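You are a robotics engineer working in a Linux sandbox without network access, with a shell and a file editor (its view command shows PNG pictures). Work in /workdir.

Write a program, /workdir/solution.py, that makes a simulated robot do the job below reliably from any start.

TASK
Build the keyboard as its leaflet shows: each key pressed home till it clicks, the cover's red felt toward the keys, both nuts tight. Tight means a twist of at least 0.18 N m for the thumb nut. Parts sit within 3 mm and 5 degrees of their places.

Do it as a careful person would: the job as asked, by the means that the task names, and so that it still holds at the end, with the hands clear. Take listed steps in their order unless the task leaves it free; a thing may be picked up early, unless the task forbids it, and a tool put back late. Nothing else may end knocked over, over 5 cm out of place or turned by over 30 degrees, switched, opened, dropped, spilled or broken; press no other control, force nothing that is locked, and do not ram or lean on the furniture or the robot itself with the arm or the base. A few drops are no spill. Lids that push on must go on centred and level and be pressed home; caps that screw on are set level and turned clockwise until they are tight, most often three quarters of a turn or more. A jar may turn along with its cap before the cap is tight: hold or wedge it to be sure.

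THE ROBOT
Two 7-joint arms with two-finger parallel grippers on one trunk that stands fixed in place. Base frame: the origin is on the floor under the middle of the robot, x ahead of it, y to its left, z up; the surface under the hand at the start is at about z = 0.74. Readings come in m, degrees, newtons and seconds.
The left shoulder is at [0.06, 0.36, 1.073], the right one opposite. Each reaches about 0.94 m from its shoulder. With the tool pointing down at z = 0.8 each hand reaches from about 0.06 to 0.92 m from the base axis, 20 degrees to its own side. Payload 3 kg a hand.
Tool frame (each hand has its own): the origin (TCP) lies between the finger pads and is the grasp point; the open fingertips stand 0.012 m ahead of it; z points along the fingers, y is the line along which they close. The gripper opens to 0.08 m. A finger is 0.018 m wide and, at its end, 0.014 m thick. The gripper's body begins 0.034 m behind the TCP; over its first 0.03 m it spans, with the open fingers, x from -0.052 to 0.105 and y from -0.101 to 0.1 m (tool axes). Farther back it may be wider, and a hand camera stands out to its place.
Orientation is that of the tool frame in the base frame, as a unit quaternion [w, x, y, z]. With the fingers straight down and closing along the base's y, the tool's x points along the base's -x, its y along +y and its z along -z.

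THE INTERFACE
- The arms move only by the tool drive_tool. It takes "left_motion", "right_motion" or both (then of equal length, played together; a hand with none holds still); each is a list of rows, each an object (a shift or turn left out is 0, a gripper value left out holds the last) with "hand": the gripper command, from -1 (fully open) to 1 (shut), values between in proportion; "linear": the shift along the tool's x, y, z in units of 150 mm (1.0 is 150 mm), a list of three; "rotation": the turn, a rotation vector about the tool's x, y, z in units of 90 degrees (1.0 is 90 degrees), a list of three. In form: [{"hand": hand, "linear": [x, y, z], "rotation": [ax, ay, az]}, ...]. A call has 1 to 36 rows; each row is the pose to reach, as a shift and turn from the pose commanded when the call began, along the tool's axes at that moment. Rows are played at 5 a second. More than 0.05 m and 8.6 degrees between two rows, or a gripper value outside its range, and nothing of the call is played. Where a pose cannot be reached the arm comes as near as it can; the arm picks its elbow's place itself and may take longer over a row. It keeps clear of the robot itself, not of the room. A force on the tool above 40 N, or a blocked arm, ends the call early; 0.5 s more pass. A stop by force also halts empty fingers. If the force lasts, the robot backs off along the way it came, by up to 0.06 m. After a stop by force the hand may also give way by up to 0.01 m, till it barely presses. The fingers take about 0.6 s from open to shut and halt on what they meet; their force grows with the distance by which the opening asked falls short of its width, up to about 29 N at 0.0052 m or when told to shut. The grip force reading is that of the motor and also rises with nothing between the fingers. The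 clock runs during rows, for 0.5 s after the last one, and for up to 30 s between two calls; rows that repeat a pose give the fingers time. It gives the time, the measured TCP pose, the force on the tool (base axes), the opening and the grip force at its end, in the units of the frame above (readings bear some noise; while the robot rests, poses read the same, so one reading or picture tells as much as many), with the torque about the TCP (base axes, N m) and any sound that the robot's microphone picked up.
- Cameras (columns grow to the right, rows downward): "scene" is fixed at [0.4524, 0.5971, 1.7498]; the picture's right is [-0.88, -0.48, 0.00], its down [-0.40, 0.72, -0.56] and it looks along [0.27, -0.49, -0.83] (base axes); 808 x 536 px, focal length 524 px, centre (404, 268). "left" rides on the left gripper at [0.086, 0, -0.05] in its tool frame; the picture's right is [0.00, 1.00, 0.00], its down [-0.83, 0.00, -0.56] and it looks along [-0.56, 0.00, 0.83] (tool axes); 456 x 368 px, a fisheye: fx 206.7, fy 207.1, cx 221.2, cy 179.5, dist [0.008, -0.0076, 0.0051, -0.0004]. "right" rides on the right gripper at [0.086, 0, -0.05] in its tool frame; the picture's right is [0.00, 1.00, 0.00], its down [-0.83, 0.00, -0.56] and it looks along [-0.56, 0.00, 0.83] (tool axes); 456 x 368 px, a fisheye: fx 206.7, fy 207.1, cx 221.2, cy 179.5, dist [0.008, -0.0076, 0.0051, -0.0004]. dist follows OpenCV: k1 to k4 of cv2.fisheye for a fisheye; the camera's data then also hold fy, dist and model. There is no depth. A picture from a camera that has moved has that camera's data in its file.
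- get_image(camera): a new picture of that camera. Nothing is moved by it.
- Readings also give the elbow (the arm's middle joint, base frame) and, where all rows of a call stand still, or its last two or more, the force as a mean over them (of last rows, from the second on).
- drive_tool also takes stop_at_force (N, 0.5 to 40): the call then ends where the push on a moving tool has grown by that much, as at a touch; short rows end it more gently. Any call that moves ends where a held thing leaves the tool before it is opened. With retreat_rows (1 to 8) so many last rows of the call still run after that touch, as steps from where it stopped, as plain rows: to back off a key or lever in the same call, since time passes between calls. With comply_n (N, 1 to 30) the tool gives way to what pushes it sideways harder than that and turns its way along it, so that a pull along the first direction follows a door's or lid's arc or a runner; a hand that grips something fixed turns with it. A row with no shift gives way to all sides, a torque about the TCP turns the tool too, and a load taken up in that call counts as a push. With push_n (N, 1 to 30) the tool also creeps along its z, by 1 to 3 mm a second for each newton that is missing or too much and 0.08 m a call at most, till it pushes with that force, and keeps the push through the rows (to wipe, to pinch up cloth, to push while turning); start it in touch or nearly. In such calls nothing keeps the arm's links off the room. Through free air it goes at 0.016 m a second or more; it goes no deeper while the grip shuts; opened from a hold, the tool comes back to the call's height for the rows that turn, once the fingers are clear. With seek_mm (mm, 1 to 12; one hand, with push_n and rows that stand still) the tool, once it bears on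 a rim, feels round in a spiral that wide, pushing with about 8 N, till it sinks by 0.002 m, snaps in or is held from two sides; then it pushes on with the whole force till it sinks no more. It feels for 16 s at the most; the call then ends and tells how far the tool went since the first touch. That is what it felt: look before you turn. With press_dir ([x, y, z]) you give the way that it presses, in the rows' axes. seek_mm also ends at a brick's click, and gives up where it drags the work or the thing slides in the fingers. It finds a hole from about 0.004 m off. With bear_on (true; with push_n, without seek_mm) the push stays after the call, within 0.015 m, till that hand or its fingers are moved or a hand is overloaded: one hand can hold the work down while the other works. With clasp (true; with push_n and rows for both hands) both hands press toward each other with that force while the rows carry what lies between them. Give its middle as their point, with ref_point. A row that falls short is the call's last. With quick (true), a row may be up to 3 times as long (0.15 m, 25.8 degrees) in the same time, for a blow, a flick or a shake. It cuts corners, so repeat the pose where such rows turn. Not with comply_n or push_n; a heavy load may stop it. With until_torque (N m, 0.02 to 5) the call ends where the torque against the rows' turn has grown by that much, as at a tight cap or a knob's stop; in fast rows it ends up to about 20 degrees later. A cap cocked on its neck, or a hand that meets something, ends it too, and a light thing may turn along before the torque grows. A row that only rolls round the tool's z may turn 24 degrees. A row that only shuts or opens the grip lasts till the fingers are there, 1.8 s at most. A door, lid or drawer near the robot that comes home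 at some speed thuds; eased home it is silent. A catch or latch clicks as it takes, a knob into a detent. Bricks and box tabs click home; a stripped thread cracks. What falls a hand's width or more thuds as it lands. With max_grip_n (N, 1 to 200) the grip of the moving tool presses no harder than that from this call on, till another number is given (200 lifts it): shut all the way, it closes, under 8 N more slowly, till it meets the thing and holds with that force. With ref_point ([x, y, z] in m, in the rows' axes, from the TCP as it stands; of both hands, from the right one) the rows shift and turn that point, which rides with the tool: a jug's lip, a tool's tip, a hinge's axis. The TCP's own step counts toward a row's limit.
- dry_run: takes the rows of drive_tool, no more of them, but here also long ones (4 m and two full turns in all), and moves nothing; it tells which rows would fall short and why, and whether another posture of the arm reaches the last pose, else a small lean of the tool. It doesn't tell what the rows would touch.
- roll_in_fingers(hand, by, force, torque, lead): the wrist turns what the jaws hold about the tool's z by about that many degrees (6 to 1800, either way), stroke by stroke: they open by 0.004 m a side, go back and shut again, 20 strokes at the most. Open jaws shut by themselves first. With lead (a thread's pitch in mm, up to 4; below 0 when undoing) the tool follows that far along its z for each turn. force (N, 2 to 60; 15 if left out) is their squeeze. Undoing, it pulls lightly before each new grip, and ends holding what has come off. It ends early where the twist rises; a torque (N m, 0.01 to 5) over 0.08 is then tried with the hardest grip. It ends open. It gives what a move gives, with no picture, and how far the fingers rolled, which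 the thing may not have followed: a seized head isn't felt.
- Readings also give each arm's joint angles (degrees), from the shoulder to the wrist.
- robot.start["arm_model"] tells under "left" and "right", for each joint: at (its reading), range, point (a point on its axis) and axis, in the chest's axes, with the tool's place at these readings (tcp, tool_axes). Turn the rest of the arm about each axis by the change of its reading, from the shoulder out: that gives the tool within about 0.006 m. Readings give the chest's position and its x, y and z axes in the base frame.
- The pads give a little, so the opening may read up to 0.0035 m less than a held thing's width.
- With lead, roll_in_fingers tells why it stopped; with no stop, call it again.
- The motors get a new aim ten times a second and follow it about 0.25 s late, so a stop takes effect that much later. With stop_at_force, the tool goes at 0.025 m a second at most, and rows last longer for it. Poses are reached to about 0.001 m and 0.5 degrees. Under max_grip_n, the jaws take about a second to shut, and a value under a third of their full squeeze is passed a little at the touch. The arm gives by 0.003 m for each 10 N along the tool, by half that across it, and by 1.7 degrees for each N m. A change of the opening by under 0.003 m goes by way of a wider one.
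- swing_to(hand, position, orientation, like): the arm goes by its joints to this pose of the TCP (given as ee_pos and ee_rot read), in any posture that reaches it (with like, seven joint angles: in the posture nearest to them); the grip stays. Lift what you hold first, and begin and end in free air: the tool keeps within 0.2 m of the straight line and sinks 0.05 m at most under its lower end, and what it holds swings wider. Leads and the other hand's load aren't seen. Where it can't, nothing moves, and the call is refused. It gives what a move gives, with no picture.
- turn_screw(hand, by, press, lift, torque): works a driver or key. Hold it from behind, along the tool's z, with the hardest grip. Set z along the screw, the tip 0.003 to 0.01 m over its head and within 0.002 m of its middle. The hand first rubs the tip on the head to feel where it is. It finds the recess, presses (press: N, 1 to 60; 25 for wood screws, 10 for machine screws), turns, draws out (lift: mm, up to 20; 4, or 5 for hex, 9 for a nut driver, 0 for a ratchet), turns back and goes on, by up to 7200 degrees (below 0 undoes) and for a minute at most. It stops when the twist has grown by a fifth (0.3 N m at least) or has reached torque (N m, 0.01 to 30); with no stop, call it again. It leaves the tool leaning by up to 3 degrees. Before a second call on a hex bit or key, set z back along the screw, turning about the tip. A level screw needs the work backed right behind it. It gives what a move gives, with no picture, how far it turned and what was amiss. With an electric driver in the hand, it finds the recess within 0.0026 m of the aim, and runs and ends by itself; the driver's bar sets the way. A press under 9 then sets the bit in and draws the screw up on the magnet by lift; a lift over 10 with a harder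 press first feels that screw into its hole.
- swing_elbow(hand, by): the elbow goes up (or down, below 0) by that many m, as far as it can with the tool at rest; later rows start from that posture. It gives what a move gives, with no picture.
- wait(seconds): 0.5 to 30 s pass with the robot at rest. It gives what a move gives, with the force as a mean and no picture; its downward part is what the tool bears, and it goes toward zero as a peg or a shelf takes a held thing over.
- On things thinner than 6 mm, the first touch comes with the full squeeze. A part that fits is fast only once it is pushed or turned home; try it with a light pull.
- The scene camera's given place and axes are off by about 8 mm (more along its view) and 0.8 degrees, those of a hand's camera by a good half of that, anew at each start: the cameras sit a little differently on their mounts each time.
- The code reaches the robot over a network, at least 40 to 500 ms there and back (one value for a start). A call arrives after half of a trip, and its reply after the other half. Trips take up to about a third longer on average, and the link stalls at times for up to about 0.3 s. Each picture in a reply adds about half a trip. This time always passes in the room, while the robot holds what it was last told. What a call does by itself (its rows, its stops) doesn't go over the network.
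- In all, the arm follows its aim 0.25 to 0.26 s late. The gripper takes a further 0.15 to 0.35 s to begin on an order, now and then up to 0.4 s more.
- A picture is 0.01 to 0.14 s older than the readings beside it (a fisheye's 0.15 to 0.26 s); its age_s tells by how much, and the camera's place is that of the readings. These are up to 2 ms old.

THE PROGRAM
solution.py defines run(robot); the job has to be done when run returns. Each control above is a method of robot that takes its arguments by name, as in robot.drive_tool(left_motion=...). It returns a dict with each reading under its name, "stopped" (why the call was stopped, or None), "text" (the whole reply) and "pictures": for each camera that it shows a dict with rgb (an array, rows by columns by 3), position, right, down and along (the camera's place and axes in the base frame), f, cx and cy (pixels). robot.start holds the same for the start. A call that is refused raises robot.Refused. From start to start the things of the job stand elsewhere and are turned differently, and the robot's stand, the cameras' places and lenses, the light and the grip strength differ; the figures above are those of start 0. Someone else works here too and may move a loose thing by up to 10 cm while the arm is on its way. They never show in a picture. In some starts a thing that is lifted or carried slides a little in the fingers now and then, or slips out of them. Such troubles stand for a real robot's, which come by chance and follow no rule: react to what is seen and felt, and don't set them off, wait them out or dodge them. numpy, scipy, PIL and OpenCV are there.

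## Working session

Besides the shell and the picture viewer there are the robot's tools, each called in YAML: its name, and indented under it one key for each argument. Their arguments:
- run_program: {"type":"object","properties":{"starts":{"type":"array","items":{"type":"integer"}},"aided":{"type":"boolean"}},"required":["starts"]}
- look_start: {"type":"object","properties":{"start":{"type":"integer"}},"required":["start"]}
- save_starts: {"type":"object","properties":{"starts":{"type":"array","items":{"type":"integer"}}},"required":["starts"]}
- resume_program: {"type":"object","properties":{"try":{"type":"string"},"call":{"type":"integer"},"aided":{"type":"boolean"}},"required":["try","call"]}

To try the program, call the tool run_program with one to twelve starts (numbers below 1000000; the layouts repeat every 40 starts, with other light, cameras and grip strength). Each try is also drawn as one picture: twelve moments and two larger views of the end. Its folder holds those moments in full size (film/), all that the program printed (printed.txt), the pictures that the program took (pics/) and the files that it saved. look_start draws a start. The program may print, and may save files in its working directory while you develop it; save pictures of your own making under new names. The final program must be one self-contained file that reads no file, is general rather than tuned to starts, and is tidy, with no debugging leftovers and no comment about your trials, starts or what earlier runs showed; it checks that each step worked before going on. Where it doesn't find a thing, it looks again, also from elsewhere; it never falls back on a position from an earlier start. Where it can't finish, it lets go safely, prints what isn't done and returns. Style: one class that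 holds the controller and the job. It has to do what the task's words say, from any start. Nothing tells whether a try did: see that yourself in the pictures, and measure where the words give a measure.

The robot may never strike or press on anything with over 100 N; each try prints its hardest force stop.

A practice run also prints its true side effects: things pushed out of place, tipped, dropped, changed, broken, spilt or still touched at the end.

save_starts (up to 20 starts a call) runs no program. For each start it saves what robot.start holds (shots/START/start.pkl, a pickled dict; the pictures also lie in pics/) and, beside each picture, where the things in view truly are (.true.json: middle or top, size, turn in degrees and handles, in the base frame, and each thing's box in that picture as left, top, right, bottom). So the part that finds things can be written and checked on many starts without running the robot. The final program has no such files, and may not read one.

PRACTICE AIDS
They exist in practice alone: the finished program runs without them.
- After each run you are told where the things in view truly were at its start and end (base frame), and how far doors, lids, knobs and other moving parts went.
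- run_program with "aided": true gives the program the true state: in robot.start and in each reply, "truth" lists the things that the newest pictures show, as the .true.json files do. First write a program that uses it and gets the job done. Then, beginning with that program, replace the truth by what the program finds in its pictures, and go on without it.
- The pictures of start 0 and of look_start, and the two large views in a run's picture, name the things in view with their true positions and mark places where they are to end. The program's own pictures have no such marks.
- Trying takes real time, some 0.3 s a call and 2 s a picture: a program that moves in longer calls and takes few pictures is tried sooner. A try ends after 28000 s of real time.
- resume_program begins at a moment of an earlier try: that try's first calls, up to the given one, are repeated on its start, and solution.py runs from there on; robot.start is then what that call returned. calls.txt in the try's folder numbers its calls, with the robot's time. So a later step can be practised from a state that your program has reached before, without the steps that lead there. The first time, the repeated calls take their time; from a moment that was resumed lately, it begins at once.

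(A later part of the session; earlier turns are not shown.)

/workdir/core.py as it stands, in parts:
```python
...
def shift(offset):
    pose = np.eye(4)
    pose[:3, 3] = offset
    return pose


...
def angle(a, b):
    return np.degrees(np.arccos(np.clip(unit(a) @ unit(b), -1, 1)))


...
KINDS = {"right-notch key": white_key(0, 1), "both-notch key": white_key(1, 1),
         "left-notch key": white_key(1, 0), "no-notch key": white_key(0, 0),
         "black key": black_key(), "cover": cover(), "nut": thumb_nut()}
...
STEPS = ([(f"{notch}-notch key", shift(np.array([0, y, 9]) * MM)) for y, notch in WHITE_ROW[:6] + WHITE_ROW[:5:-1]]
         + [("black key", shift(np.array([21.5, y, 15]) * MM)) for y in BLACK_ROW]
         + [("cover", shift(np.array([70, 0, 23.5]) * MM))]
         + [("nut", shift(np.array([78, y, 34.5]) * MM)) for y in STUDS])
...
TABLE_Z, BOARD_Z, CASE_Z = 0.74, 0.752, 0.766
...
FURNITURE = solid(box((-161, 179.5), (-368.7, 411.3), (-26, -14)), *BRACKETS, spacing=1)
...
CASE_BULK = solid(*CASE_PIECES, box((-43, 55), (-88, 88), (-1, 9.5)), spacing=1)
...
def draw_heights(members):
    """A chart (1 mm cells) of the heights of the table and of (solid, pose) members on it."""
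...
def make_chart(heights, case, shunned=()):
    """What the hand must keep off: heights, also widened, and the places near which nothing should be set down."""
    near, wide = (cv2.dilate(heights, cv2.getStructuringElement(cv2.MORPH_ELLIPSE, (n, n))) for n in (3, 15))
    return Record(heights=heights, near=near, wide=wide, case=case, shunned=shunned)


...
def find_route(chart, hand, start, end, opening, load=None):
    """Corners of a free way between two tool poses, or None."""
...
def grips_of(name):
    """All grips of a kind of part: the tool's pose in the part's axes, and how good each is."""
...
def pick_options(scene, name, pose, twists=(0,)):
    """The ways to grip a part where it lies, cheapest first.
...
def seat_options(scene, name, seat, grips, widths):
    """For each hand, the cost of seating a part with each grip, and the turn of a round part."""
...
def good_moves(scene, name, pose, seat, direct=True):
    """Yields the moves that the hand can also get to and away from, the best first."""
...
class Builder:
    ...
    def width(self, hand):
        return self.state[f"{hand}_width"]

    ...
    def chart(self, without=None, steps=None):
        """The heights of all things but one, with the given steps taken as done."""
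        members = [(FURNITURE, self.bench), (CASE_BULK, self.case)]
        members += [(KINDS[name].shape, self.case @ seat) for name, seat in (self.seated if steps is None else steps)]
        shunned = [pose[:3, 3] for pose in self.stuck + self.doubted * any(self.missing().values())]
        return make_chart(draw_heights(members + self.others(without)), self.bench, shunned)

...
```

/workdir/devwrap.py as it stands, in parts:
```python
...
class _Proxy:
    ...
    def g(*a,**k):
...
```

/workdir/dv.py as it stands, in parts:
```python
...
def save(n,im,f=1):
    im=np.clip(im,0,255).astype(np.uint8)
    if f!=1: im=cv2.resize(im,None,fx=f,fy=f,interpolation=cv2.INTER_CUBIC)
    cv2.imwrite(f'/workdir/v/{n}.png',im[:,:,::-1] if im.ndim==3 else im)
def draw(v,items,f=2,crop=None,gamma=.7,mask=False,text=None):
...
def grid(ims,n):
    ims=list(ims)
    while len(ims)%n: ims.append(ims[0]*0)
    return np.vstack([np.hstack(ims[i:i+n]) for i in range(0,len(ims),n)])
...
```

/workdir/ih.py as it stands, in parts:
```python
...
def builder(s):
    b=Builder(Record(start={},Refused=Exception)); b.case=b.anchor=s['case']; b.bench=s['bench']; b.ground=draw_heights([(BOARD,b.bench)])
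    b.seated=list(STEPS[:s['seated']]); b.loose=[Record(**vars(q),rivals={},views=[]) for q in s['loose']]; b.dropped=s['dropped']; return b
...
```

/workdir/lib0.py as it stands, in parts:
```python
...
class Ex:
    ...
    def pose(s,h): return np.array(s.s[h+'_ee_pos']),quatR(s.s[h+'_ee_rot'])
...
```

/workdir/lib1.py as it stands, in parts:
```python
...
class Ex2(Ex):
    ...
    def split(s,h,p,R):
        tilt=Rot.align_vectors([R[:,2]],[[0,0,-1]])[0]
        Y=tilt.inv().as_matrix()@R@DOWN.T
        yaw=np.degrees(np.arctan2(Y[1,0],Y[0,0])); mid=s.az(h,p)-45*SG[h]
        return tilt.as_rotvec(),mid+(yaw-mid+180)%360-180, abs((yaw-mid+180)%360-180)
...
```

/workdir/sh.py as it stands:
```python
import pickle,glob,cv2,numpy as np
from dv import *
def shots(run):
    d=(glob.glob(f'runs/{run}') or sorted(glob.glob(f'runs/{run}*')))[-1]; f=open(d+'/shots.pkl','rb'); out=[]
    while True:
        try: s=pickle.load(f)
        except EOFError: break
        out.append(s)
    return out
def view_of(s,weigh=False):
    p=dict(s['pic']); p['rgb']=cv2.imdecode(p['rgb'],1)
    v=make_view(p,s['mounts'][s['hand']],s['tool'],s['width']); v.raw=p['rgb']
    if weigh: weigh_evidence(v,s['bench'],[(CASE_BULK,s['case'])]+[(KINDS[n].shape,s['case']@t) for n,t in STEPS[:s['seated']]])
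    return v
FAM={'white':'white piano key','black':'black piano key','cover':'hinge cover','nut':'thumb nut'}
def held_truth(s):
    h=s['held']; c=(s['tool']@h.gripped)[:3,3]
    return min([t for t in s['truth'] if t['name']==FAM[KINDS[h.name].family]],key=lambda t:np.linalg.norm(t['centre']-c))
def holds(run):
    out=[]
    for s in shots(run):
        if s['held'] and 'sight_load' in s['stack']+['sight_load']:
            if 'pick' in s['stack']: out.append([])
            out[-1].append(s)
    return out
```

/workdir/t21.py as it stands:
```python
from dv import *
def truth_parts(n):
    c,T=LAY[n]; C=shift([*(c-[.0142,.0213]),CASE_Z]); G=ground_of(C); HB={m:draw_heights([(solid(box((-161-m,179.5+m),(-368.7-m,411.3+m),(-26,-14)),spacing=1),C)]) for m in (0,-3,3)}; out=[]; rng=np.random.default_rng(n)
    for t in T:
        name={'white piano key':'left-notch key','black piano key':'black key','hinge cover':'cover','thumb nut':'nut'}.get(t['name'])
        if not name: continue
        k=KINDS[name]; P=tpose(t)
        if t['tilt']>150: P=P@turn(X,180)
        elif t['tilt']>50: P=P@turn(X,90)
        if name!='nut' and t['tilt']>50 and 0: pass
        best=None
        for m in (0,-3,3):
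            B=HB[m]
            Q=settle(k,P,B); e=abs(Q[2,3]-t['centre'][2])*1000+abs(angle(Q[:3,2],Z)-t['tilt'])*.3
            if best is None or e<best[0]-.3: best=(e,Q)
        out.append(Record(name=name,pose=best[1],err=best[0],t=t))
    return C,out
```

```bash
cd /workdir; sed -n 1345,1396p runs/022_start23/log.txt | sed -E 's/ +/ /g; s/ j5 \S+//' | grep -v "wait" | cut -c1-175
```

```text
 2517.9 #1231 . r 1 [] [ 736.1 -144.2 813. ] yaw 25 lean 33 F [0.5, -0.2, -0.2] M -0.02 w 32.5 
 2520.0 #1232 . r 6 ['quick'] [ 738. -139.9 813.5] yaw 125 lean 33 F [-2.2, -0.9, 0.4] M 0.01 w 33.1 
 2521.3 #1233 . r 2 [] [ 739.6 -142.3 812.3] yaw 125 lean 32 F [-2.0, -0.9, -0.6] M 0.02 w 32.5 
 2522.6 #1234 . r 2 [] [ 739.8 -143.4 812.4] yaw 125 lean 32 F [-0.6, -0.2, -0.2] M 0.02 w 32.5 
 2524.0 #1235 . r 1 ['max_grip_n'] [ 738.8 -144.1 812.3] yaw 125 lean 32 F [-3.2, -0.8, -0.1] M -0.05 w 25.2 
 2531.9 #1236 . r 35 ['until_torque'] [ 737.1 -143.9 812.1] yaw 25 lean 32 F [6.0, -4.5, 0.2] M 0.01 w 25.3 
 2534.2 #1237 . r 1 [] [ 736.8 -144. 812.1] yaw 25 lean 32 F [0.1, 0.6, 0.5] M 0.02 w 32.3 
 2536.3 #1238 . r 6 ['quick'] [ 738.9 -139.3 811.9] yaw 125 lean 33 F [-3.2, 0.4, 0.7] M -0.06 w 32.8 
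 2537.6 #1239 . r 2 [] [ 740.3 -142.4 813.4] yaw 125 lean 32 F [-0.1, 0.6, -0.2] M 0.0 w 32.1 
 2538.8 #1240 . r 2 [] [ 739.3 -143.7 813.5] yaw 125 lean 32 F [-0.5, 1.1, -0.9] M -0.01 w 32.1 
 2540.1 #1241 . r 1 ['max_grip_n'] [ 738.7 -144.1 813.2] yaw 125 lean 32 F [-1.3, -0.9, 0.3] M 0.01 w 23.5 
 2548.0 #1242 . r 35 ['until_torque'] [ 736.6 -144. 812.9] yaw 25 lean 32 F [7.0, -5.8, -0.2] M 0.02 w 23.5 
 2549.9 #1243 . r 1 [] [ 736.6 -144. 812.9] yaw 25 lean 32 F [0.0, 0.0, 0.5] M 0.03 w 32.2 
 2551.9 #1244 . r 6 ['quick'] [ 738.7 -138.8 813.3] yaw 125 lean 32 F [-1.4, -1.1, -0.2] M 0.01 w 32.8 
 2553.2 #1245 . r 2 [] [ 740.1 -142.4 812.1] yaw 125 lean 32 F [-0.1, -0.8, 1.0] M -0.01 w 32.4 
 2554.5 #1246 . r 2 [] [ 739.6 -143.8 812.4] yaw 126 lean 32 F [-0.2, -0.2, 0.6] M -0.02 w 32.4 
 2556.0 #1247 . r 1 ['max_grip_n'] [ 739. -144.7 812.1] yaw 126 lean 32 F [-3.4, -2.7, 0.7] M 0.0 w 24.8 
 2563.8 #1248 . r 35 ['until_torque'] [ 734.8 -144.7 812.2] yaw 25 lean 33 F [4.2, -5.9, 0.0] M 0.02 w 23.4 
 2566.0 #1249 . r 1 [] [ 734.8 -144.8 812.2] yaw 25 lean 33 F [-0.9, 0.4, -0.1] M 0.0 w 32.7 
 2568.2 #1250 . r 6 ['quick'] [ 738.9 -141.3 812.1] yaw 126 lean 33 F [-3.5, -3.7, 0.9] M 0.02 w 33.3 
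 2569.4 #1251 . r 2 [] [ 739.1 -141.8 812.4] yaw 125 lean 32 F [-3.0, -0.1, -0.3] M -0.01 w 32.9 
 2570.7 #1252 . r 2 [] [ 739.1 -141.8 812.4] yaw 125 lean 32 F [-2.5, -1.8, -1.1] M -0.01 w 32.9 
 2572.0 #1253 . r 2 [] [ 740. -143.8 813.4] yaw 125 lean 32 F [0.0, -0.4, 0.2] M 0.01 w 32.8 
 2573.2 #1254 . r 2 [] [ 739.6 -143.2 813.3] yaw 125 lean 32 F [0.3, 0.0, -0.6] M -0.04 w 32.6 
 2574.7 #1255 . r 1 ['max_grip_n'] [ 738.6 -143.9 812.8] yaw 125 lean 32 F [-2.7, -2.0, 0.4] M -0.02 w 23.3 
 2582.6 #1256 . r 35 ['until_torque'] [ 737. -143.8 812.5] yaw 25 lean 33 F [4.9, -4.3, -0.1] M 0.02 w 23.3 
 2584.5 #1257 . r 1 [] [ 737. -143.7 812.7] yaw 25 lean 33 F [0.1, 0.7, 0.1] M 0.04 w 32.4 
 2586.6 #1258 . r 6 ['quick'] [ 738.7 -138.6 812. ] yaw 125 lean 33 F [-1.9, 0.4, 0.5] M 0.01 w 32.5 
 2587.9 #1259 . r 2 [] [ 740.3 -142.4 813.4] yaw 125 lean 32 F [0.1, -0.6, -0.1] M -0.01 w 32.2 
 2589.1 #1260 . r 2 [] [ 739. -144.2 813.5] yaw 125 lean 32 F [-0.6, -0.5, -0.6] M 0.01 w 32.2 
 2590.4 #1261 . r 2 [] [ 738.4 -143.3 813.5] yaw 125 lean 32 F [-0.3, -0.2, -0.1] M 0.0 w 32.2 
 2591.7 #1262 . r 2 [] [ 738.3 -143.4 812.1] yaw 125 lean 32 F [-0.5, -0.5, 0.1] M 0.04 w 32.2 
 2593.2 #1263 . r 1 ['max_grip_n'] [ 738.1 -143.5 812.1] yaw 125 lean 33 F [-0.5, -1.3, -0.1] M 0.06 w 24.7 
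 2601.0 #1264 . r 35 ['until_torque'] [ 736.7 -143.9 812. ] yaw 25 lean 32 F [1.7, -3.4, 0.5] M 0.02 w 24.9 
 2602.9 #1265 . r 1 [] [ 736.6 -143.8 812. ] yaw 25 lean 32 F [0.9, 0.0, 0.9] M 0.03 w 32.9 
 2605.0 #1266 . r 6 ['quick'] [ 739.4 -139.7 812. ] yaw 125 lean 33 F [-1.5, -2.1, -0.2] M 0.0 w 33.4 
 2606.3 #1267 . r 2 [] [ 739.7 -142.4 813.4] yaw 125 lean 32 F [-0.3, -0.5, -1.2] M -0.02 w 32.6 
 2607.6 #1268 . r 2 [] [ 739. -143.1 812.3] yaw 125 lean 32 F [-0.2, 0.1, 0.0] M -0.02 w 32.6 
 2609.0 #1269 . r 1 ['max_grip_n'] [ 738.5 -143.6 812.1] yaw 125 lean 32 F [-2.9, -1.9, 1.4] M 0.02 w 23.6 
 2616.9 #1270 . r 35 ['until_torque'] [ 736.7 -143.8 812.1] yaw 25 lean 32 F [4.4, -4.1, 0.1] M 0.01 w 23.6 
 2618.8 #1271 . r 1 [] [ 736.7 -143.8 812. ] yaw 25 lean 32 F [-0.2, -0.6, 0.2] M 0.01 w 32.5 
 2620.9 #1272 . r 6 ['quick'] [ 738.5 -139.2 812.2] yaw 126 lean 32 F [-0.4, -2.1, 0.8] M 0.02 w 32.7 
 2622.2 #1273 . r 2 [] [ 739.6 -142.7 812.1] yaw 125 lean 32 F [0.6, 0.5, 0.1] M -0.02 w 32.7 
 2623.4 #1274 . r 2 [] [ 738.6 -142.8 813.1] yaw 125 lean 32 F [0.0, -0.1, 0.5] M 0.03 w 32.7 
 2624.7 #1275 . r 2 [] [ 739. -144. 813.3] yaw 125 lean 32 F [-0.3, -0.2, 0.6] M 0.01 w 32.7 
 2626.2 #1276 . r 1 ['max_grip_n'] [ 738.5 -144.2 813.1] yaw 125 lean 32 F [-1.9, -1.2, -0.1] M -0.03 w 25.1 
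 2634.1 #1277 . r 35 ['until_torque'] [ 736.5 -143.5 812.7] yaw 25 lean 32 F [2.4, -3.3, -0.8] M -0.02 w 25.1 
 2636.2 #1278 . r 1 [] [ 736.5 -143.5 812.7] yaw 25 lean 32 F [-0.6, 0.0, 0.4] M 0.0 w 32.2 
 2637.5 #1279 . r 6 ['quick'] [ 735.2 -141.2 810.1] yaw 34 lean 32 F [0.6, -0.7, 0.3] M 0.0 w 32.4 STOP stopped in row 2 (right hand): the force on the tool passed its limit a
 2637.5 #1279 SETBACK in screw_down: the fingers met something beside the nut
 2637.5 #1279 recover the fingers met something beside the nut
 2639.7 #1280 . r 5 ['quick'] [ 734.6 -141.9 849.8] yaw 34 lean 32 F [0.5, 1.0, -0.2] M -0.01 w 31.8 
```

```bash
cd /workdir; export OMP_NUM_THREADS=1 OPENBLAS_NUM_THREADS=1; cat > c1.py <<'EOF'
from sh import *
ims=[]
for a in sys.argv[1:]:
    r,ns=a.split('#'); S=shots(r.replace('_','_start'))
    for n in ns.split(','):
        s=min(S,key=lambda s:abs(s['n']-int(n))); v=view_of(s)
        cov=[t for t in s['truth'] or [] if t['name']=='hinge cover']; print(r,s['n'],s['stack'][-2:],[(t['centre'],t['yaw']) for t in cov],[(t['centre'],t['yaw'],t['tilt']) for t in s['truth'] or [] if t['name']=='thumb nut'])
        ims.append(draw(v,[(CASE_BULK,s['case'])],f=1,gamma=.7,text=f"{r[2:]}#{s['n']}"))
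save('a',grid(ims,3))
EOF
python c1.py '022_37#940,1055,1072' '022_23#1000,1100,1285'; grep -E "screw_down|lower_in|turning|do_step nut" runs/022_start37/log.txt | head -8 | cut -c1-120;  grep -E "screw_down|lower_in|turning|do_step nut" runs/022_start23/log.txt | grep -A12 "do_step nut" | head -14 | cut -c1-120
```

```text
022_37 921 ['do_step', 'lower_in'] [([0.73, 0.078, 0.79], -90.0)] [([0.737, 0.15, 0.823], 57.0, 0), ([0.429, -0.149, 0.746], 43.0, 0)]
022_37 1055 ['do_step', 'lower_in'] [([0.731, 0.079, 0.79], -90.0)] [([0.738, 0.149, 0.801], 20.0, 0), ([0.734, 0.008, 0.825], -88.0, 1)]
022_37 1071 ['do_step', 'recover'] [([0.645, 0.183, 0.79], 120.0)] [([0.674, 0.12, 0.801], -83.0, 0), ([0.724, 0.021, 0.758], -148.0, 0)]
022_23 1004 ['do_step', 'pick'] [([0.729, -0.072, 0.79], -90.0)] [([0.823, -0.359, 0.758], -119.0, 0), ([0.672, -0.245, 0.815], 177.0, 0)]
022_23 1108 ['pick', 'confirm'] [([0.729, -0.072, 0.79], -90.0)] [([0.823, -0.359, 0.758], -119.0, 0), ([0.738, -0.002, 0.801], 145.0, 0)]
022_23 1285 ['do_step', 'recover'] [([0.73, -0.073, 0.79], -90.0)] [([0.738, -0.143, 0.802], -13.0, 0), ([0.739, -0.003, 0.801], 145.0, 0)]
  491.4 #249  lower_in [ 0.  82.2  9.   0.   0.   0. ]
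  516.4 #262  lower_in = 0.0004  
  559.9 #290  lower_in [ 0.  58.8  9.   0.   0.   0. ]
  579.0 #300  lower_in = 0.0070  
  625.5 #330  lower_in [ 0.  35.2  9.   0.   0.   0. ]
  644.8 #342  lower_in = 0.0058  
  690.1 #371  lower_in [ 0.  11.8  9.   0.   0.   0. ]
  713.0 #385  lower_in = 0.0066  cpu 2
 1978.4 #972 do_step nut [78.  70.5 34.5  0.   0.   0. ]
 2035.7 #1004  lower_in [78.  70.5 34.5  0.   0.   0. ]
 2053.7 #1013  lower_in = 0.0051  
 2053.7 #1013  screw_down [78.  70.5 34.5  0.   0.   0. ] 0.0051
 2053.7 #1013   turning_range = [-150, 90]  
 2233.9 #1099  screw_down = <nut [737.6  -1.2 800.3   0.1  -0.   -0.1] PERCHED sc 0.70 b 0.70 in 0.80 ar 0.00 ld 0.00 ri
 2243.6 #1103 do_step nut [ 78.  -70.5  34.5   0.    0.    0. ]
 2267.0 #1116  lower_in [ 78.  -70.5  34.5   0.    0.    0. ]
 2291.0 #1127  lower_in = 0.0051  
 2291.0 #1127  screw_down [ 78.  -70.5  34.5   0.    0.    0. ] 0.0051
 2291.0 #1127   turning_range = [-150, 20]  
 2637.5 #1279  SETBACK in screw_down: the fingers met something beside the nut
 2792.7 #1333  lower_in [ 78.  -70.5  34.5   0.    0.    0. ]
 3052.6 #1444  lower_in [ 78.  -70.5  34.5   0.    0.    0. ]
```

View /workdir/v/a.png

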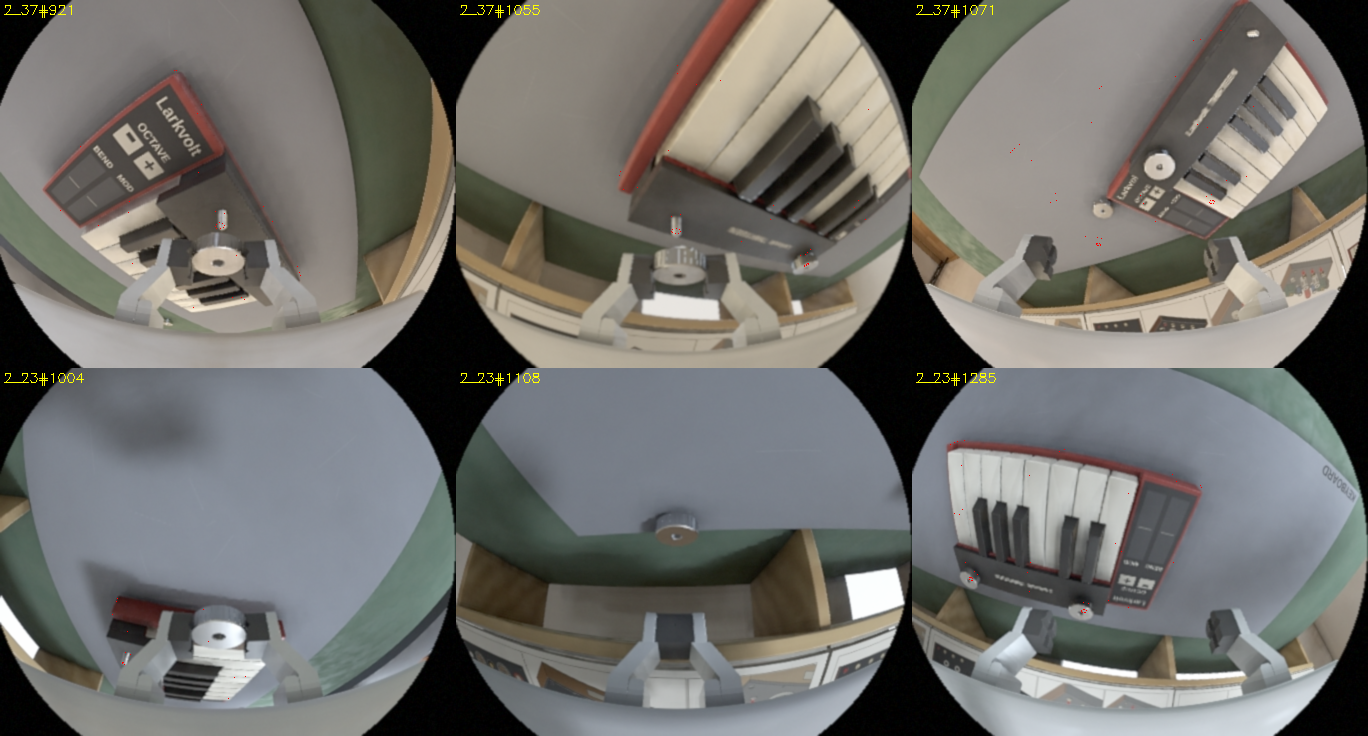

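```bash
cd /workdir; W=200 ./lq 022_start7 0 1150 "inspect =|SETBACK|best_push|choose_move|do_step" | sed -E 's/ in [0-9.]+ ar [0-9.]+//; s/ cost [0-9.]+//' | head -70
```

```text
#106 inspect <no-notch key [801.8 506 749 0 0 0.2] sc 0.72 b 0.45 ld 0.02 | d [0.8 2 -5] yaw 0 tilt 0/33>
#122 SETBACK in inspect: the nut is no longer where it was
#182 inspect <nut [882.2 -170.3 758.5 0 0 0] sc 1.17 b 0.86 ld 0.34 | d [1.2 0.7 0.5] yaw -141 tilt 0/0>
#241 inspect <left-notch key [885.8 440.3 761 0.1 0 -89.7] sc 1.14 b 0.87 ld 0.05 | d [-0.2 -0.7 0] yaw 0 tilt 0/0>
#241 best_push = <push left [875.1 517.5 776.3] yaw 0 lean 31 op 0 way -90 len 0.03>
#263 inspect <left-notch key [886.4 408.8 761 0.1 -0.1 -90.1] sc 1.14 b 0.87 ld 0.05 | d [0.4 -1.2 0] yaw -0 tilt 0/0>
#263 best_push = <push left [897.2 312.5 779.9] yaw 180 lean 48 op 80 way 180 len 0.045> 
#280 inspect <left-notch key [875.2 408.2 761.1 0 0 -93.9] sc 1.11 b 0.84 ld 0.05 | d [0.2 -0.8 0.1] yaw 0 tilt 0/0>
#280 best_push = <push left [895.6 457.2 780.1] yaw 176 lean 48 op 0 way 176 len 0.045>
#299 inspect <left-notch key [867 408.5 760.9 0 0 -91.6] sc 1.10 b 0.82 ld 0.05 | d [0 -0.5 -0.1] yaw 0 tilt 0/0>
#299 best_push = <push right [871.9 -140.3 771.2] yaw -0 lean 31 op 0 way -90 len 0.018000000000000002> 
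#323 SETBACK in inspect: a black key is not where it was
#341 best_push = <push left [865.3 485.8 775.9] yaw -2 lean 24 op 0 way -92 len 0.03>
#363 inspect <left-notch key [867.2 378.5 760.8 0 0 -91.9] sc 1.04 b 0.78 ld 0.05 | d [0.2 0.5 -0.2] yaw 0 tilt 0/0> 
#363 best_push = <push left [880.9 334.7 776.1] yaw 178 lean 43 op 0 way 178 len 0.018000000000000002> 
#383 inspect <left-notch key [859.5 377.1 761 0 0 -93.8] sc 1.14 b 0.88 ld 0.05 | d [0.5 -0.9 0] yaw 0 tilt 0/0>
#383 best_push = <push left [832.3 382.2 776] yaw -4 lean 24 op 80 way -4 len 0.03>
#399 inspect <left-notch key [883.7 375.2 761.1 0 0 -94.7] sc 1.14 b 0.88 ld 0.05 | d [0.7 0.2 0.1] yaw -1 tilt 0/0>
#399 best_push = <push left [891.2 290 776] yaw 175 lean 48 op 80 way 175 len 0.03> 
#416 inspect <left-notch key [873 375.1 761.1 0.1 0 -98.4] sc 1.14 b 0.87 ld 0.05 | d [0 -0.9 0.1] yaw -0 tilt 0/0>
#416 best_push = <push left [881.7 330.1 776.3] yaw 172 lean 43 op 0 way 172 len 0.018000000000000002> 
#435 inspect <left-notch key [866.5 375.4 761 0 0 -100.6] sc 1.16 b 0.88 ld 0.05 | d [0.5 -0.6 0] yaw -1 tilt 0/0>
#435 do_step right-notch key [0 82.2 9 0 0 0]
#443 inspect <right-notch key [774.2 341.7 760.6 0 0 7.9] sc 1.08 b 0.84 ld 0.05 | d [0.2 -0.3 -0.4] yaw -0 tilt 0/0>
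#444 choose_move = <move left [769.8 344.3 776.5] yaw 8 lean 0 op 32 tw 0 n 1 -> [706.6 164 790.9] yaw -0 lean 0> 
#469 do_step both-notch key [0 58.8 9 0 0 0]
#478 inspect <both-notch key [736.1 268.7 760.9 0 0 169.8] sc 1.08 b 0.85 ld 0.05 | d [0.1 -0.3 -0.1] yaw -0 tilt 0/0> 
#479 choose_move = <move left [740.1 267.9 776.8] yaw -10 lean 0 op 26 tw 0 n 1 -> [706.3 137.6 791] yaw 180 lean 0> 
#495 SETBACK in lower_in: the both-notch key sits too deep in the fingers
#522 inspect <both-notch key [539.7 225.5 758.4 -0.3 -10 -5.6] sc 1.14 b 0.86 ld 0.05 | d [-0.3 -0.5 -0.6] yaw -1 tilt 10/10>
#523 choose_move = <move left [533.6 226.1 774.6] yaw -6 lean 2 op 26 tw 0 n 1 -> [707.1 137.5 792.1] yaw 0 lean 8> 
#550 do_step left-notch key [0 35.2 9 0 0 0]
#551 choose_move = <move left [853.4 328.4 770.4] yaw 19 lean 16 op 80 tw -60 n 2 -> [735.1 340.5 770.4] yaw -150 lean 16> 
#559 SETBACK in pick: the fingers did not get the left-notch key squarely
#577 inspect <left-notch key [884.6 395.9 760.9 0 0 -88.9] sc 1.08 b 0.83 ld 0.05 | d [0.6 -0.1 -0.1] yaw 0 tilt 0/0>
#577 best_push = <push left [896.3 352.9 779.9] yaw -179 lean 48 op 0 way -179 len 0.045> 
#595 inspect <left-notch key [880.8 394.5 761 0.1 0 -90.6] sc 1.15 b 0.88 ld 0.05 | d [0.8 -0.5 0] yaw -1 tilt 0/0>
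#595 best_push = <push left [894.9 345.1 776] yaw 179 lean 48 op 0 way 179 len 0.045> 
#612 inspect <left-notch key [868.5 393.8 761.1 0.1 -0.1 -93.5] sc 1.08 b 0.81 ld 0.05 | d [0.5 -1.2 0.1] yaw -0 tilt 0/0>
#612 best_push = <push left [881.6 349.6 776.4] yaw -3 lean 38 op 0 way 177 len 0.03> 
#635 inspect <left-notch key [861.5 395.5 760.8 0 0 -96.7] sc 1.04 b 0.80 ld 0.05 | d [0.5 0.5 -0.2] yaw 0 tilt 0/0>
#635 best_push = <push left [869.5 345 776.1] yaw -7 lean 31 op 0 way 173 len 0.018000000000000002> 
#655 inspect <left-notch key [857.9 395.8 761 -0.4 0.8 -98.6] sc 1.08 b 0.84 ld 0.05 | d [-0.1 0.8 0] yaw -1 tilt 1/0>
#655 best_push = <push left [865.1 472.8 776.6] yaw -9 lean 31 op 0 way -99 len 0.03> 
#675 inspect <left-notch key [854.7 366.2 760.8 -0.4 0.8 -98.6] sc 1.07 b 0.83 ld 0.06 | d [0.7 0.2 -0.2] yaw -1 tilt 1/0>
#676 choose_move = <move left [846.1 334.5 777.8] yaw 21 lean 8 op 80 tw -60 n 2 -> [720.9 332.3 778] yaw -150 lean 8> 
#707 inspect <left-notch key [690.4 319 760.7 0 0 29.7] sc 1.08 b 0.83 ld 0.05 | d [0.4 0 -0.3] yaw -0 tilt 0/0>
#708 choose_move = <move left [688.5 314.3 776.6] yaw 30 lean 0 op 32 tw 0 n 1 -> [706 110.6 790.9] yaw 0 lean 0> 
#735 do_step right-notch key [0 11.8 9 0 0 0]
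#744 inspect <left-notch key [539.1 437.3 757.7 13.5 -6.6 -126.1] sc 1.14 b 0.84 ld 0.05 | d [0.1 0.3 -1.3] yaw 1 tilt 12/13>
#745 choose_move = <move left [805 506.2 771.8] yaw 0 lean 31 op 34 tw 0 n 3 -> [609.3 528.5 796.8] yaw -30 lean 59>
#757 SETBACK in pick: the fingers did not get the right-notch key squarely
#782 inspect <no-notch key [802.7 504.4 749 0 -0.1 177.2] sc 0.79 b 0.51 ld 0.05 | d [0.7 1.4 -5] yaw -180 tilt 0/35>
#790 inspect <both-notch key [780.1 398.8 760.4 0 0 -173.8] sc 1.06 b 0.84 ld 0.05 | d [0.1 -0.2 -0.6] yaw 0 tilt 0/0>
#792 choose_move = <move right [504.2 400 769.3] yaw 56 lean 39 op 32 tw 0 n 3 -> [452.6 45.7 848.8] yaw 150 lean 59>
#817 inspect <left-notch key [468.4 36.4 800 -23.7 -87.7 -23.6] sc 1.03 b 0.74 ld 0.05 | d [0.4 -0.6 0] yaw 44 tilt 90/90>
#818 choose_move = <move left [475.7 28.6 798.1] yaw -30 lean 59 op 32 tw 0 n 2 -> [388.5 2.3 759.3] yaw -180 lean 31> 
#848 inspect <left-notch key [391.1 -0.7 748.5 179.9 -0.3 0] sc 1.31 b 0.87 ld 0.15 | d [0.1 -0.7 -0.5] yaw 180 tilt 180/180>
#856 inspect <both-notch key [630.8 397.7 760.6 0 0 60] sc 1.07 b 0.83 ld 0.05 | d [0.8 -0.3 -0.4] yaw -0 tilt 0/0>
#864 inspect <no-notch key [657.4 537.1 755.1 -5.3 5.4 100.9] sc 1.12 b 0.83 ld 0.05 | d [0.4 0.1 -0.9] yaw -180 tilt 7/6>
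#865 choose_move = <move left [387 2.5 764.4] yaw -0 lean 0 op 32 tw 0 n 1 -> [706.2 93.3 790.9] yaw 0 lean 0> 
#928 SETBACK in lower_in: the right-notch key does not go into its place
#957 inspect <left-notch key [489.8 538.5 749.1 -180 0 0] sc 1.31 b 0.88 ld 0.15 | d [-0.2 0.5 0.1] yaw 180 tilt 180/180> 
#958 choose_move = <move left [486.7 541.6 766.1] yaw -0 lean 8 op 32 tw 0 n 1 -> [707.3 93.6 792] yaw -0 lean 8> 
#1024 SETBACK in lower_in: the right-notch key does not go into its place
#1051 inspect <left-notch key [491.8 539.8 749.3 155.8 90 -0.1] sc 1.30 b 0.87 ld 0.15 | d [-0.2 0.8 0.3] yaw -180 tilt 180/180> 
#1052 choose_move = <move left [487.5 538.5 766.4] yaw 60 lean 8 op 32 tw 0 n 1 -> [707.2 93.7 792.1] yaw -0 lean 8> 
#1113 SETBACK in lower_in: the right-notch key does not go into its place
#1139 inspect <left-notch key [493.1 538.2 749.2 155.9 89.9 0] sc 1.30 b 0.87 ld 0.15 | d [0.1 1.2 0.2] yaw 180 tilt 180/180>
#1140 choose_move = <move left [488.8 537 766.2] yaw 60 lean 8 op 32 tw 0 n 1 -> [707.3 93.8 791.9] yaw -0 lean 8> 
```

```bash
cd /workdir; W=200 ./lq 022_start27 0 300 "inspect =|SETBACK|best_push|choose_move|do_step" | sed -E 's/ in [0-9.]+ ar [0-9.]+//; s/ cost [0-9.]+//' | head -24; W=200 ./lq 022_start23 1279 1410 "inspect =|SETBACK|best_push|choose_move|do_step" | head; for f in runs/02[12]_*/log.txt; do echo -n "${f:7:11}: "; grep -A3 "turning_range" $f | grep -E "turning|max_grip" | sed -E 's/.*turning_range = //; s/.*\] \[ ?([0-9]+)\..*lean ([0-9]+).*/x\1 L\2;/' | tr -d '\n' | tr -s ' '; echo; done
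```

```text
#88 inspect <cover [371.4 -311 745.1 -0.1 0 164.3] sc 1.06 b 0.62 ld 0.24 | d [-0.6 0 0.1] yaw 0 tilt 0/0> 
#97 inspect <black key [831.5 -34.2 767 0 0 66.6] sc 0.65 b 0.45 ld 0.07 | d [-1.5 0.8 0] yaw -0 tilt 0/0>
#97 best_push = <tip right [834.4 -89.3 791.7] yaw 170 lean 43 op 80 way 157 len 0.025>
#116 inspect <black key [812.2 -25.1 757.9 -78.4 -52.7 52.7] sc 0.66 b 0.50 ld 0.08 | d [-1.8 0.9 -0.1] yaw -179 tilt 90/90>
#116 best_push = <push right [777.2 -30.4 768.2] yaw -22 lean 16 op 0 way -22 len 0.018000000000000002>
#140 inspect <black key [827.4 -29.7 757.9 -76.4 -56.9 56.9] sc 0.73 b 0.53 ld 0.09 | d [-1.6 0.3 -0.1] yaw -177 tilt 90/90>
#140 SETBACK in nudge: no way to get at the black key
#148 inspect <black key [827.4 -29.9 757.9 -76.5 -56.6 56.5] sc 0.67 b 0.46 ld 0.06 | d [-1.6 0.1 -0.1] yaw -177 tilt 90/90>
#148 SETBACK in nudge: no way to get at the black key
#156 inspect <black key [827.2 -29.8 757.9 -76.5 -56.5 56.5] sc 0.68 b 0.46 ld 0.07 | d [-1.8 0.2 -0.1] yaw -177 tilt 90/90>
#156 SETBACK in nudge: no way to get at the black key
#164 inspect <black key [827.3 -29.9 757.9 -76.4 -56.7 56.7] sc 0.67 b 0.45 ld 0.07 | d [-1.7 0.1 -0.1] yaw -177 tilt 90/90>
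#164 SETBACK in nudge: no way to get at the black key
#164 do_step right-notch key [0 82.2 9 0 0 0]
#173 inspect <right-notch key [505.5 5.7 761.3 -0.1 -0.1 33.3] sc 1.12 b 0.85 ld 0.05 | d [-0.5 0.7 0.3] yaw 0 tilt 0/0>
#175 choose_move = <move right [500.4 6.2 777.2] yaw 33 lean 0 op 32 tw 0 n 1 -> [655.3 13.8 790.9] yaw 0 lean 0> 
#202 do_step both-notch key [0 58.8 9 0 0 0]
#213 inspect <both-notch key [503.5 116.6 760.8 0 0 162.5] sc 1.08 b 0.84 ld 0.05 | d [-0.5 0.6 -0.2] yaw 0 tilt 0/0>
#215 choose_move = <move left [507.3 115.3 776.7] yaw -18 lean 0 op 26 tw 0 n 1 -> [655.6 -13.1 791.2] yaw 180 lean 0> 
#244 do_step left-notch key [0 35.2 9 0 0 0]
#253 inspect <left-notch key [750 127.4 760.8 0 0 -3] sc 1.09 b 0.84 ld 0.05 | d [0 0.4 -0.2] yaw 0 tilt 0/0>
#254 choose_move = <move left [745.9 124.4 776.7] yaw -3 lean 0 op 32 tw 0 n 1 -> [655.8 -40 791.1] yaw 0 lean 0> 
#285 do_step right-notch key [0 11.8 9 0 0 0]
#295 inspect <right-notch key [749.8 238.8 760.4 0 0 -1.8] sc 1.08 b 0.83 ld 0.05 | d [-0.2 -0.2 -0.6] yaw 0 tilt 0/0>
#1279 SETBACK in screw_down: the fingers met something beside the nut
#1305 inspect <nut [738.6 -142.1 800.1 0.1 0 -0.1] sc 0.98 b 0.61 in 0.95 ar 0.00 ld 0.63 | d [0.6 0.9 -1.9] yaw -77 tilt 0/0>
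#1322 choose_move = <move right [738.6 -142.1 809.5] yaw 81 lean 0 op 41 tw 0 n 1 cost 0.1 -> [738.3 -143.2 809.2] yaw -0 lean 0> 
#1336 SETBACK in sight_seat: the case is not where it was
#1358 SETBACK in inspect: the nut is no longer where it was
#1392 inspect <nut [668.6 -186 800.9 2.8 -0.7 0.6] PERCHED sc 0.85 b 0.73 in 0.62 ar 0.39 ld 0.00 | d [0.6 1 -0.1] yaw 164 tilt 3/0>
#1393 choose_move = <move right [668.5 -186.4 810.3] yaw 77 lean 3 op 41 tw 0 n 1 cost 0.1 -> [738.3 -143.2 809.2] yaw -0 lean 0> 
#1404 SETBACK in pick: the nut is stuck
1_start10/l: 
1_start12/l: [-180, 60] x736 L0;[-60, 180] x736 L0;
1_start13/l: [-190, 50] x737 L0;[-50, 190] x737 L1;
1_start14/l: [-70, 100] x736 L8;[-50, 190] x736 L0;
1_start15/l: [-70, 110] x737 L8;[-60, 190] x737 L8;
1_start16/l: [-70, 90] x785 L16;[-110, 60] x787 L24;
1_start17/l: [-40, 60] x735 L26;[-90, 150] x735 L8;
1_start19/l: [-190, 50] x736 L8;[-50, 190] x739 L1;
1_start28/l: [-70, 70] x783 L31;[-40, 50] x785 L37;
1_start7/lo: 
2_start10/l: [-40, 50] x787 L31;[-60, 130] x776 L8;
2_start21/l: [-80, 160] x738 L1;[-60, 180] x740 L0;
2_start23/l: [-150, 90] x737 L0;[-150, 20] x738 L32;
2_start25/l: [-140, 50] x737 L16;[-60, 180] x737 L0;
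2_start27/l: 
2_start30/l: [-130, 110] x785 L8;[-60, 110] x788 L8;
2_start31/l: [-120, 110] x786 L8;[-80, 90] x787 L8;
2_start37/l: [-60, 180] x738 L0;[-70, 130] x736 L8;
2_start39/l: [-60, 60] x786 L25;[-50, 190] x785 L7;
2_start7/lo: 
```

```bash
cd /workdir; cat src/e_case.py; grep -n "^def " -A2 src/d_view.py | grep -v "^--" | cut -c1-170; sed -n 1396,1436p runs/022_start23/log.txt | grep -E "dry|Setback|recover" | cut -c1-230 | head -8; export OMP_NUM_THREADS=1; python - <<'EOF'
from t21 import *
print([(n,np.round(truth_parts(n)[0][:2,3],2).tolist()) for n in range(40) if truth_parts(n)[0][0,3]>0.73])
EOF
```

```text
# ---------------------------------------------------------------- the case and the cameras' mounts

def plan_grid(middle, half_x, half_y, cell):
    """Points (rows along x, columns along y) on a level rectangle."""
    xs, ys = (np.arange(-round(h / cell), round(h / cell) + 1) * cell for h in (half_x, half_y))
    return np.dstack([*np.meshgrid(xs, ys, indexing="ij"), np.zeros((len(xs), len(ys)))]) + middle


def spot_case(view, middle, half_x, half_y):
    """Where the case's brass pins and red rim fit a picture best, and how well (up to 1)."""
    red, green, blue = np.log(view.rgb + 8).transpose(2, 0, 1)
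    free = cv2.resize(view.free, red.shape[::-1])
    brass = cv2.morphologyEx(np.minimum(red, green + 0.15) - blue, cv2.MORPH_TOPHAT, np.ones((13, 13)))
    cues = np.dstack([np.clip(brass / 0.3 - 0.3, 0, 1),
                      np.clip((red - green - 0.15) / 0.15, 0, 1) * (green < blue + 0.2)]) * free[..., None]
    cell = 2 * MM
    grid = plan_grid(middle + 4 * MM * Z, half_x + 0.17, half_y + 0.17, cell)
    seen = cv2.GaussianBlur(sample(cues.astype(np.float32), project(view, grid)), (0, 0), 1)
    best = Record(score=-1)
    for yaw in range(-26, 27, 2):
        x, y, _ = (plan_grid(np.zeros(3), 0.17, 0.17, cell) @ turn(Z, yaw)[:3, :3] / MM).transpose(2, 0, 1)
        bed = (abs(x) < 60) & (abs(y) < 95)
        panel = (abs(x - 15) < 75) & (abs(y - 123) < 24)
        rim = (x > -68) & (x < 94) & (y > -108) & (y < 151) & ~bed & ~panel & ((x < 0) | (abs(y) > 95))
        pins = np.any([np.hypot(x - a, y - b) < 3 for a, b in PIN_PLACES], axis=0)
        score = sum(cv2.matchTemplate(seen[..., i].copy(), (mark / mark.sum() - bed / bed.sum()).astype(np.float32),
                                      cv2.TM_CCORR) * weight for i, mark, weight in ((0, pins, 1.0), (1, rim, 0.4)))
        row, column = np.unravel_index(score.argmax(), score.shape)
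        if score.max() > best.score:
            place = grid[row + len(x) // 2, column + len(x) // 2] - 4 * MM * Z
            best = Record(score=score.max(), pose=shift(place) @ turn(Z, yaw))
    return best


def sight_case(view, guess):
    """The case's pose in a picture from a camera that may sit well off its given place."""
    start = spot_case(view, guess[:3, 3], 0.03, 0.03).pose
    toward = unit(view.pose[:3, 3] - start[:3, 3]) * MM
    poses = [fit([view], CASE, shift(toward * d) @ start, (15, 15, 15, 2, 2, 2), (6, 5, 4, 3, 3, 2, 1.5))
             for d in (-10, 0, 10)]
    return max(((support([view], CASE, pose)[0], pose) for pose in poses), key=lambda found: found[0])


def resight_case(views, shape, guess):
    """The pose of the case, with what is in it, that may have been pushed from guess; and how well it is borne out."""
    starts = [guess] + [spot_case(view, guess[:3, 3], 0.11, 0.11).pose for view in views]
    nudges = [shift(MM * np.array([x, y, 0])) @ turn(Z, yaw) for x, y, yaw in itertools.product((0, 6, -6), (0, 12, -12), (0, 3, -3))]
    found = []
    for nudge, start in itertools.product(nudges, starts):
        pose = fit(views, shape, start @ nudge, (8, 8, 0.25, 0.2, 0.2, 3), (8, 6, 4, 3, 2, 1.5))
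        found.append((support(views, shape, pose)[0], pose))
        if found[-1][0] > 0.5:
            break
    return max(found, key=lambda each: each[0])


def solve_mounts(sightings, case):
    """The case's pose and each camera's offset from its given pose.

    A sighting holds a hand, its camera's given pose, and the case's pose as that camera saw it.
    """
    def small(values):
        return shift(values[:3] * MM) @ turn(values[3:])

    def unpack(values):
        return case @ small(values[:6]), {"left": small(values[6:12]), "right": small(values[12:])}

    def misses(values):
        pose, mounts = unpack(values)
        rows = [[(pose[2, 3] - CASE_Z) / (0.7 * MM)], pose[:2, 2] / 0.001,
                values[6:] / np.tile([5, 5, 8, 0.5, 0.5, 0.5], 2)]
        for hand, given, seen in sightings:
            error = inverse(pose) @ given @ mounts[hand] @ seen
            rows += [error[:3, 3] / (0.7 * MM), turn_of(error) / 0.3]
        return np.concatenate(rows)

    return unpack(least_squares(misses, np.zeros(18), loss="soft_l1", f_scale=2).x)
3:def camera_pose(picture):
4-    """A camera's pose as the robot gives it."""
5-    left, _, right = np.linalg.svd(np.array([picture[k] for k in ("right", "down", "along")]).T)
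11:def make_view(picture, mount, tool, opening):
12-    """A hand camera's picture, with the mask of the pixels that the hand itself leaves free."""
13-    view = Record(rgb=cv2.GaussianBlur(picture["rgb"].astype(np.float32), (0, 0), 0.6),
26:def stretch(view, theta):
27-    return 1 + sum(k * theta ** (2 * i + 2) for i, k in enumerate(view.dist))
28-
30:def project(view, points):
31-    local = (points - view.pose[:3, 3]) @ view.pose[:3, :3]
32-    radius = np.hypot(local[..., 0], local[..., 1]) + 1e-12
37:def rays(view, pixels):
38-    flat = (pixels - view.centre) / view.focal
39-    radius = np.linalg.norm(flat, axis=-1, keepdims=True) + 1e-12
44:def silhouette(view, shape, pose, margin=0.0):
45-    """The pixels (on a map of half the picture's size) that a solid, grown by margin, covers."""
46-    mask = np.zeros(view.rays.shape[:2], bool)
56:def sample(image, pixels):
57-    """An image's values at pixels given as rows x columns x 2; zero outside it."""
58-    return cv2.remap(image, pixels.astype(np.float32), None, cv2.INTER_LINEAR)
61:def sample_half(image, pixels):
62-    """The same for a map of half the picture's size, at pixels in an array of any shape."""
63-    flat = pixels.reshape(len(pixels), -1, 2) / 2
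67:def visible_edges(view, shape, pose, blockers=(), rim_only=False):
68-    """The points on a solid's edges that a view shows, with their ways across the edge."""
69-    eye = carry(inverse(pose), view.pose[:3, 3])
97:def lines_across(view, edges, offsets, aside=0.0):
98-    """Pixels on short lines across the edges; offsets and aside are in pixels."""
99-    middle = edges.points + aside * edges.pixel[:, None] * edges.along
105:def contrast(view, edges, reach):
106-    """How strong an edge (0 to 1) the picture has at offsets of up to reach pixels."""
107-    offsets = np.arange(-reach - 0.75, reach + 0.76, 0.25)
115:def boundary(shade):
116-    """A measure like contrast, for where the evidence of a part of this shade ends."""
117-    def measure(view, edges, reach):
125:def moved(pose, step, axes):
126-    """The pose, shifted and turned about its origin by a step (m, degrees) in the given axes."""
127-    return shift(axes @ step[:3]) @ spun(pose, turn(axes @ step[3:]))
130:def fit(views, shape, pose, slack, reaches, blockers=(), measure=contrast, axes=np.eye(3), prior=None):
131-    """Moves a solid till its edges lie on those in the pictures.
132-
161:def support(views, shape, pose, blockers=(), unforeseen=False):
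162-    """The share of a solid's visible edges that the pictures bear out, and their length in pixels.
163-
 2687.8 #1305  recover no way to grip the nut on its stud
 2728.3 #1313  recover no way to grip the nut on its stud
[(29, [0.76, 0.03]), (34, [0.76, -0.07])]
```

```bash
cd /workdir; export OMP_NUM_THREADS=1 OPENBLAS_NUM_THREADS=1; sed -n 1412,1428p runs/022_start23/log.txt | sed -E 's/ +/ /g' | cut -c1-150; grep -h -B1 "^ *[0-9.]* #[0-9]* *screw_down \[" runs/02[12]*/log.txt | grep "lower_in =" | awk '{printf "%s ",$5}'; cat > c2.py <<'EOF'
from ih import *
S=shots('022_start23'); s=[s for s in S if s['n']<=1305][-1]; b=builder(s); print(s['n'],len(b.loose),[(p.name,pv(p.pose)) for p in b.loose],pv(b.case),s['seated'])
part=b.loose[0]; part.pose=shift([.7386,-.1421,.8001]); seat=b.case@STEPS[15][1]; sc=Record(chart=b.chart(part),thorough=True)
o=pick_options(sc,'nut',part.pose); print(len(o)); M=list(itertools.islice(good_moves(sc,'nut',part.pose,seat),14)); print([(m.hand,m.goal is None,round(m.cost,1)) for m in M])
for m in M[:3]: print(find_route(b.chart(),m.hand,s['tool'],shift(m.lift)@m.tool,m.opening) is not None, s['hand'],pv(s['tool']))
for cx in (.71,.76):
  for cy in (-.07,.03):
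    C=shift([cx,cy,CASE_Z]); sc=Record(chart=make_chart(draw_heights([(FURNITURE,C),(CASE_BULK,C)]+[(KINDS[k].shape,C@t) for k,t in STEPS[:14]]),C)); g=grips_of('nut'); i=np.flatnonzero(g.final); lean=np.round([angle(p[:3,2],-Z) for p in g.pose[i]])
    for k in (14,15):
        r=seat_options(sc,'nut',C@STEPS[k][1],g.pose[i],g.width[i]); c=np.minimum(r['left'][0],r['right'][0]); print(cx,cy,k,{int(l):round(float(c[lean==l].min()),1) for l in sorted(set(lean))})
EOF
python c2.py
```

```text
 2687.8 #1305 find_perched = <nut [ 738.4 -142.4 801.4 -1.3 -3. -0.1] PERCHED sc 1.05 b 0.75 in 0.83 ar 0.00 ld 0.00 riv | d [ 0.4 0.6 -0.6] yaw -77 t
 2687.8 #1305 inspect = None <nut [ 738.6 -142.1 800.1 0.1 -0. -0.1] sc 0.98 b 0.61 in 0.95 ar 0.00 ld 0.63 riv | d [ 0.6 0.9 -1.9] yaw -77 tilt 0/0> 
 2687.8 #1305 recover no way to grip the nut on its stud
 2722.2 #1307 . r 13 ['quick'] [641.1 23.9 890.1] yaw 15 lean 0 F [0.3, -0.2, 0.4] M -0.01 w 79.9 j5 -7 
 2723.5 #1309 picture
 2726.9 #1311 . r 7 ['quick'] [ 642.5 -129.9 891.2] yaw -15 lean 0 F [0.3, -0.5, 0.6] M 0.0 w 79.9 j5 -1 
 2728.3 #1313 picture
 2728.3 #1313 look_for_missing 
 2728.3 #1313 recover no way to grip the nut on its stud
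 2761.5 #1315 . r 7 ['quick'] [641.7 25.9 888.6] yaw 15 lean 0 F [0.0, -0.7, -0.5] M -0.01 w 79.9 j5 -7 
 2762.8 #1317 picture
 2766.3 #1319 . r 7 ['quick'] [ 638.8 -130.1 890.4] yaw -15 lean 0 F [0.0, -0.9, -0.3] M 0.01 w 79.9 j5 -1 
 2767.7 #1321 picture
 2767.7 #1321 look_for_missing 
 2767.7 #1322 choose_move = <move right [ 738.6 -142.1 809.5] yaw 81 lean 0 op 41 tw 0 n 1 cost 0.1 -> [ 738.3 -143.2 809.2] yaw -0 lean 0> 
 2767.7 #1322 pick <nut [ 738.6 -142.1 800.1 0.1 -0. -0.1] sc 0.98 b 0.61 in 0.95 ar 0.00 ld 0.63 riv | d [ 0.6 0.9 -1.9] yaw -77 tilt 0/0> <move righ
 2777.6 #1323 . r 12 ['quick'] [ 738.5 -140.4 866.2] yaw 81 lean 0 F [-0.3, 0.6, 0.0] M 0.02 w 79.9 j5 -15 
0.0056 0.0048 0.0049 0.0053 0.0054 0.0053 0.0069 0.0058 0.0052 0.0051 0.0054 0.0059 0.0055 0.0055 0.0047 0.0047 0.0045 0.0050 0.0050 0.0052 0.0051 0.0051 0.0053 0.0050 0.0044 0.0057 0.0057 0.0049 0.0058 -0.0002 0.0054 0.0049 1305 1 [('nut', array([ 737.57, -140.94,  800.08,    0.08,   -0.01,   -0.08]))] [660.74 -72.12 765.6    0.04   0.01  -0.43] 15
1543
[('right', True, np.float64(0.1)), ('right', True, np.float64(0.1)), ('right', True, np.float64(0.1)), ('right', True, np.float64(0.1)), ('right', True, np.float64(0.1)), ('right', True, np.float64(0.1)), ('right', True, np.float64(0.1)), ('right', True, np.float64(0.1)), ('right', False, np.float64(0.8)), ('right', False, np.float64(0.8)), ('right', False, np.float64(0.8)), ('right', False, np.float64(1.6)), ('right', False, np.float64(1.6)), ('right', False, np.float64(1.6))]
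True right [ 743.8   -61.2   861.3  -155.46   90.5     0.36]
True right [ 743.8   -61.2   861.3  -155.46   90.5     0.36]
True right [ 743.8   -61.2   861.3  -155.46   90.5     0.36]
0.71 -0.07 14 {0: inf, 8: 1.6, 16: 0.0, 24: 0.0, 31: 0.5}
0.71 -0.07 15 {0: 0.0, 8: 0.0, 16: 0.0, 24: 0.0, 31: 0.5}
0.71 0.03 14 {0: 0.4, 8: 0.0, 16: 0.0, 24: 0.1, 31: 0.6}
0.71 0.03 15 {0: 2.3, 8: 0.2, 16: 0.0, 24: 0.0, 31: 0.5}
0.76 -0.07 14 {0: inf, 8: inf, 16: inf, 24: 1.9, 31: 0.8}
0.76 -0.07 15 {0: inf, 8: 1.3, 16: 0.0, 24: 0.0, 31: 0.5}
0.76 0.03 14 {0: inf, 8: 2.3, 16: 0.4, 24: 0.0, 31: 0.3}
0.76 0.03 15 {0: inf, 8: inf, 16: 2.2, 24: 0.6, 31: 0.3}
```

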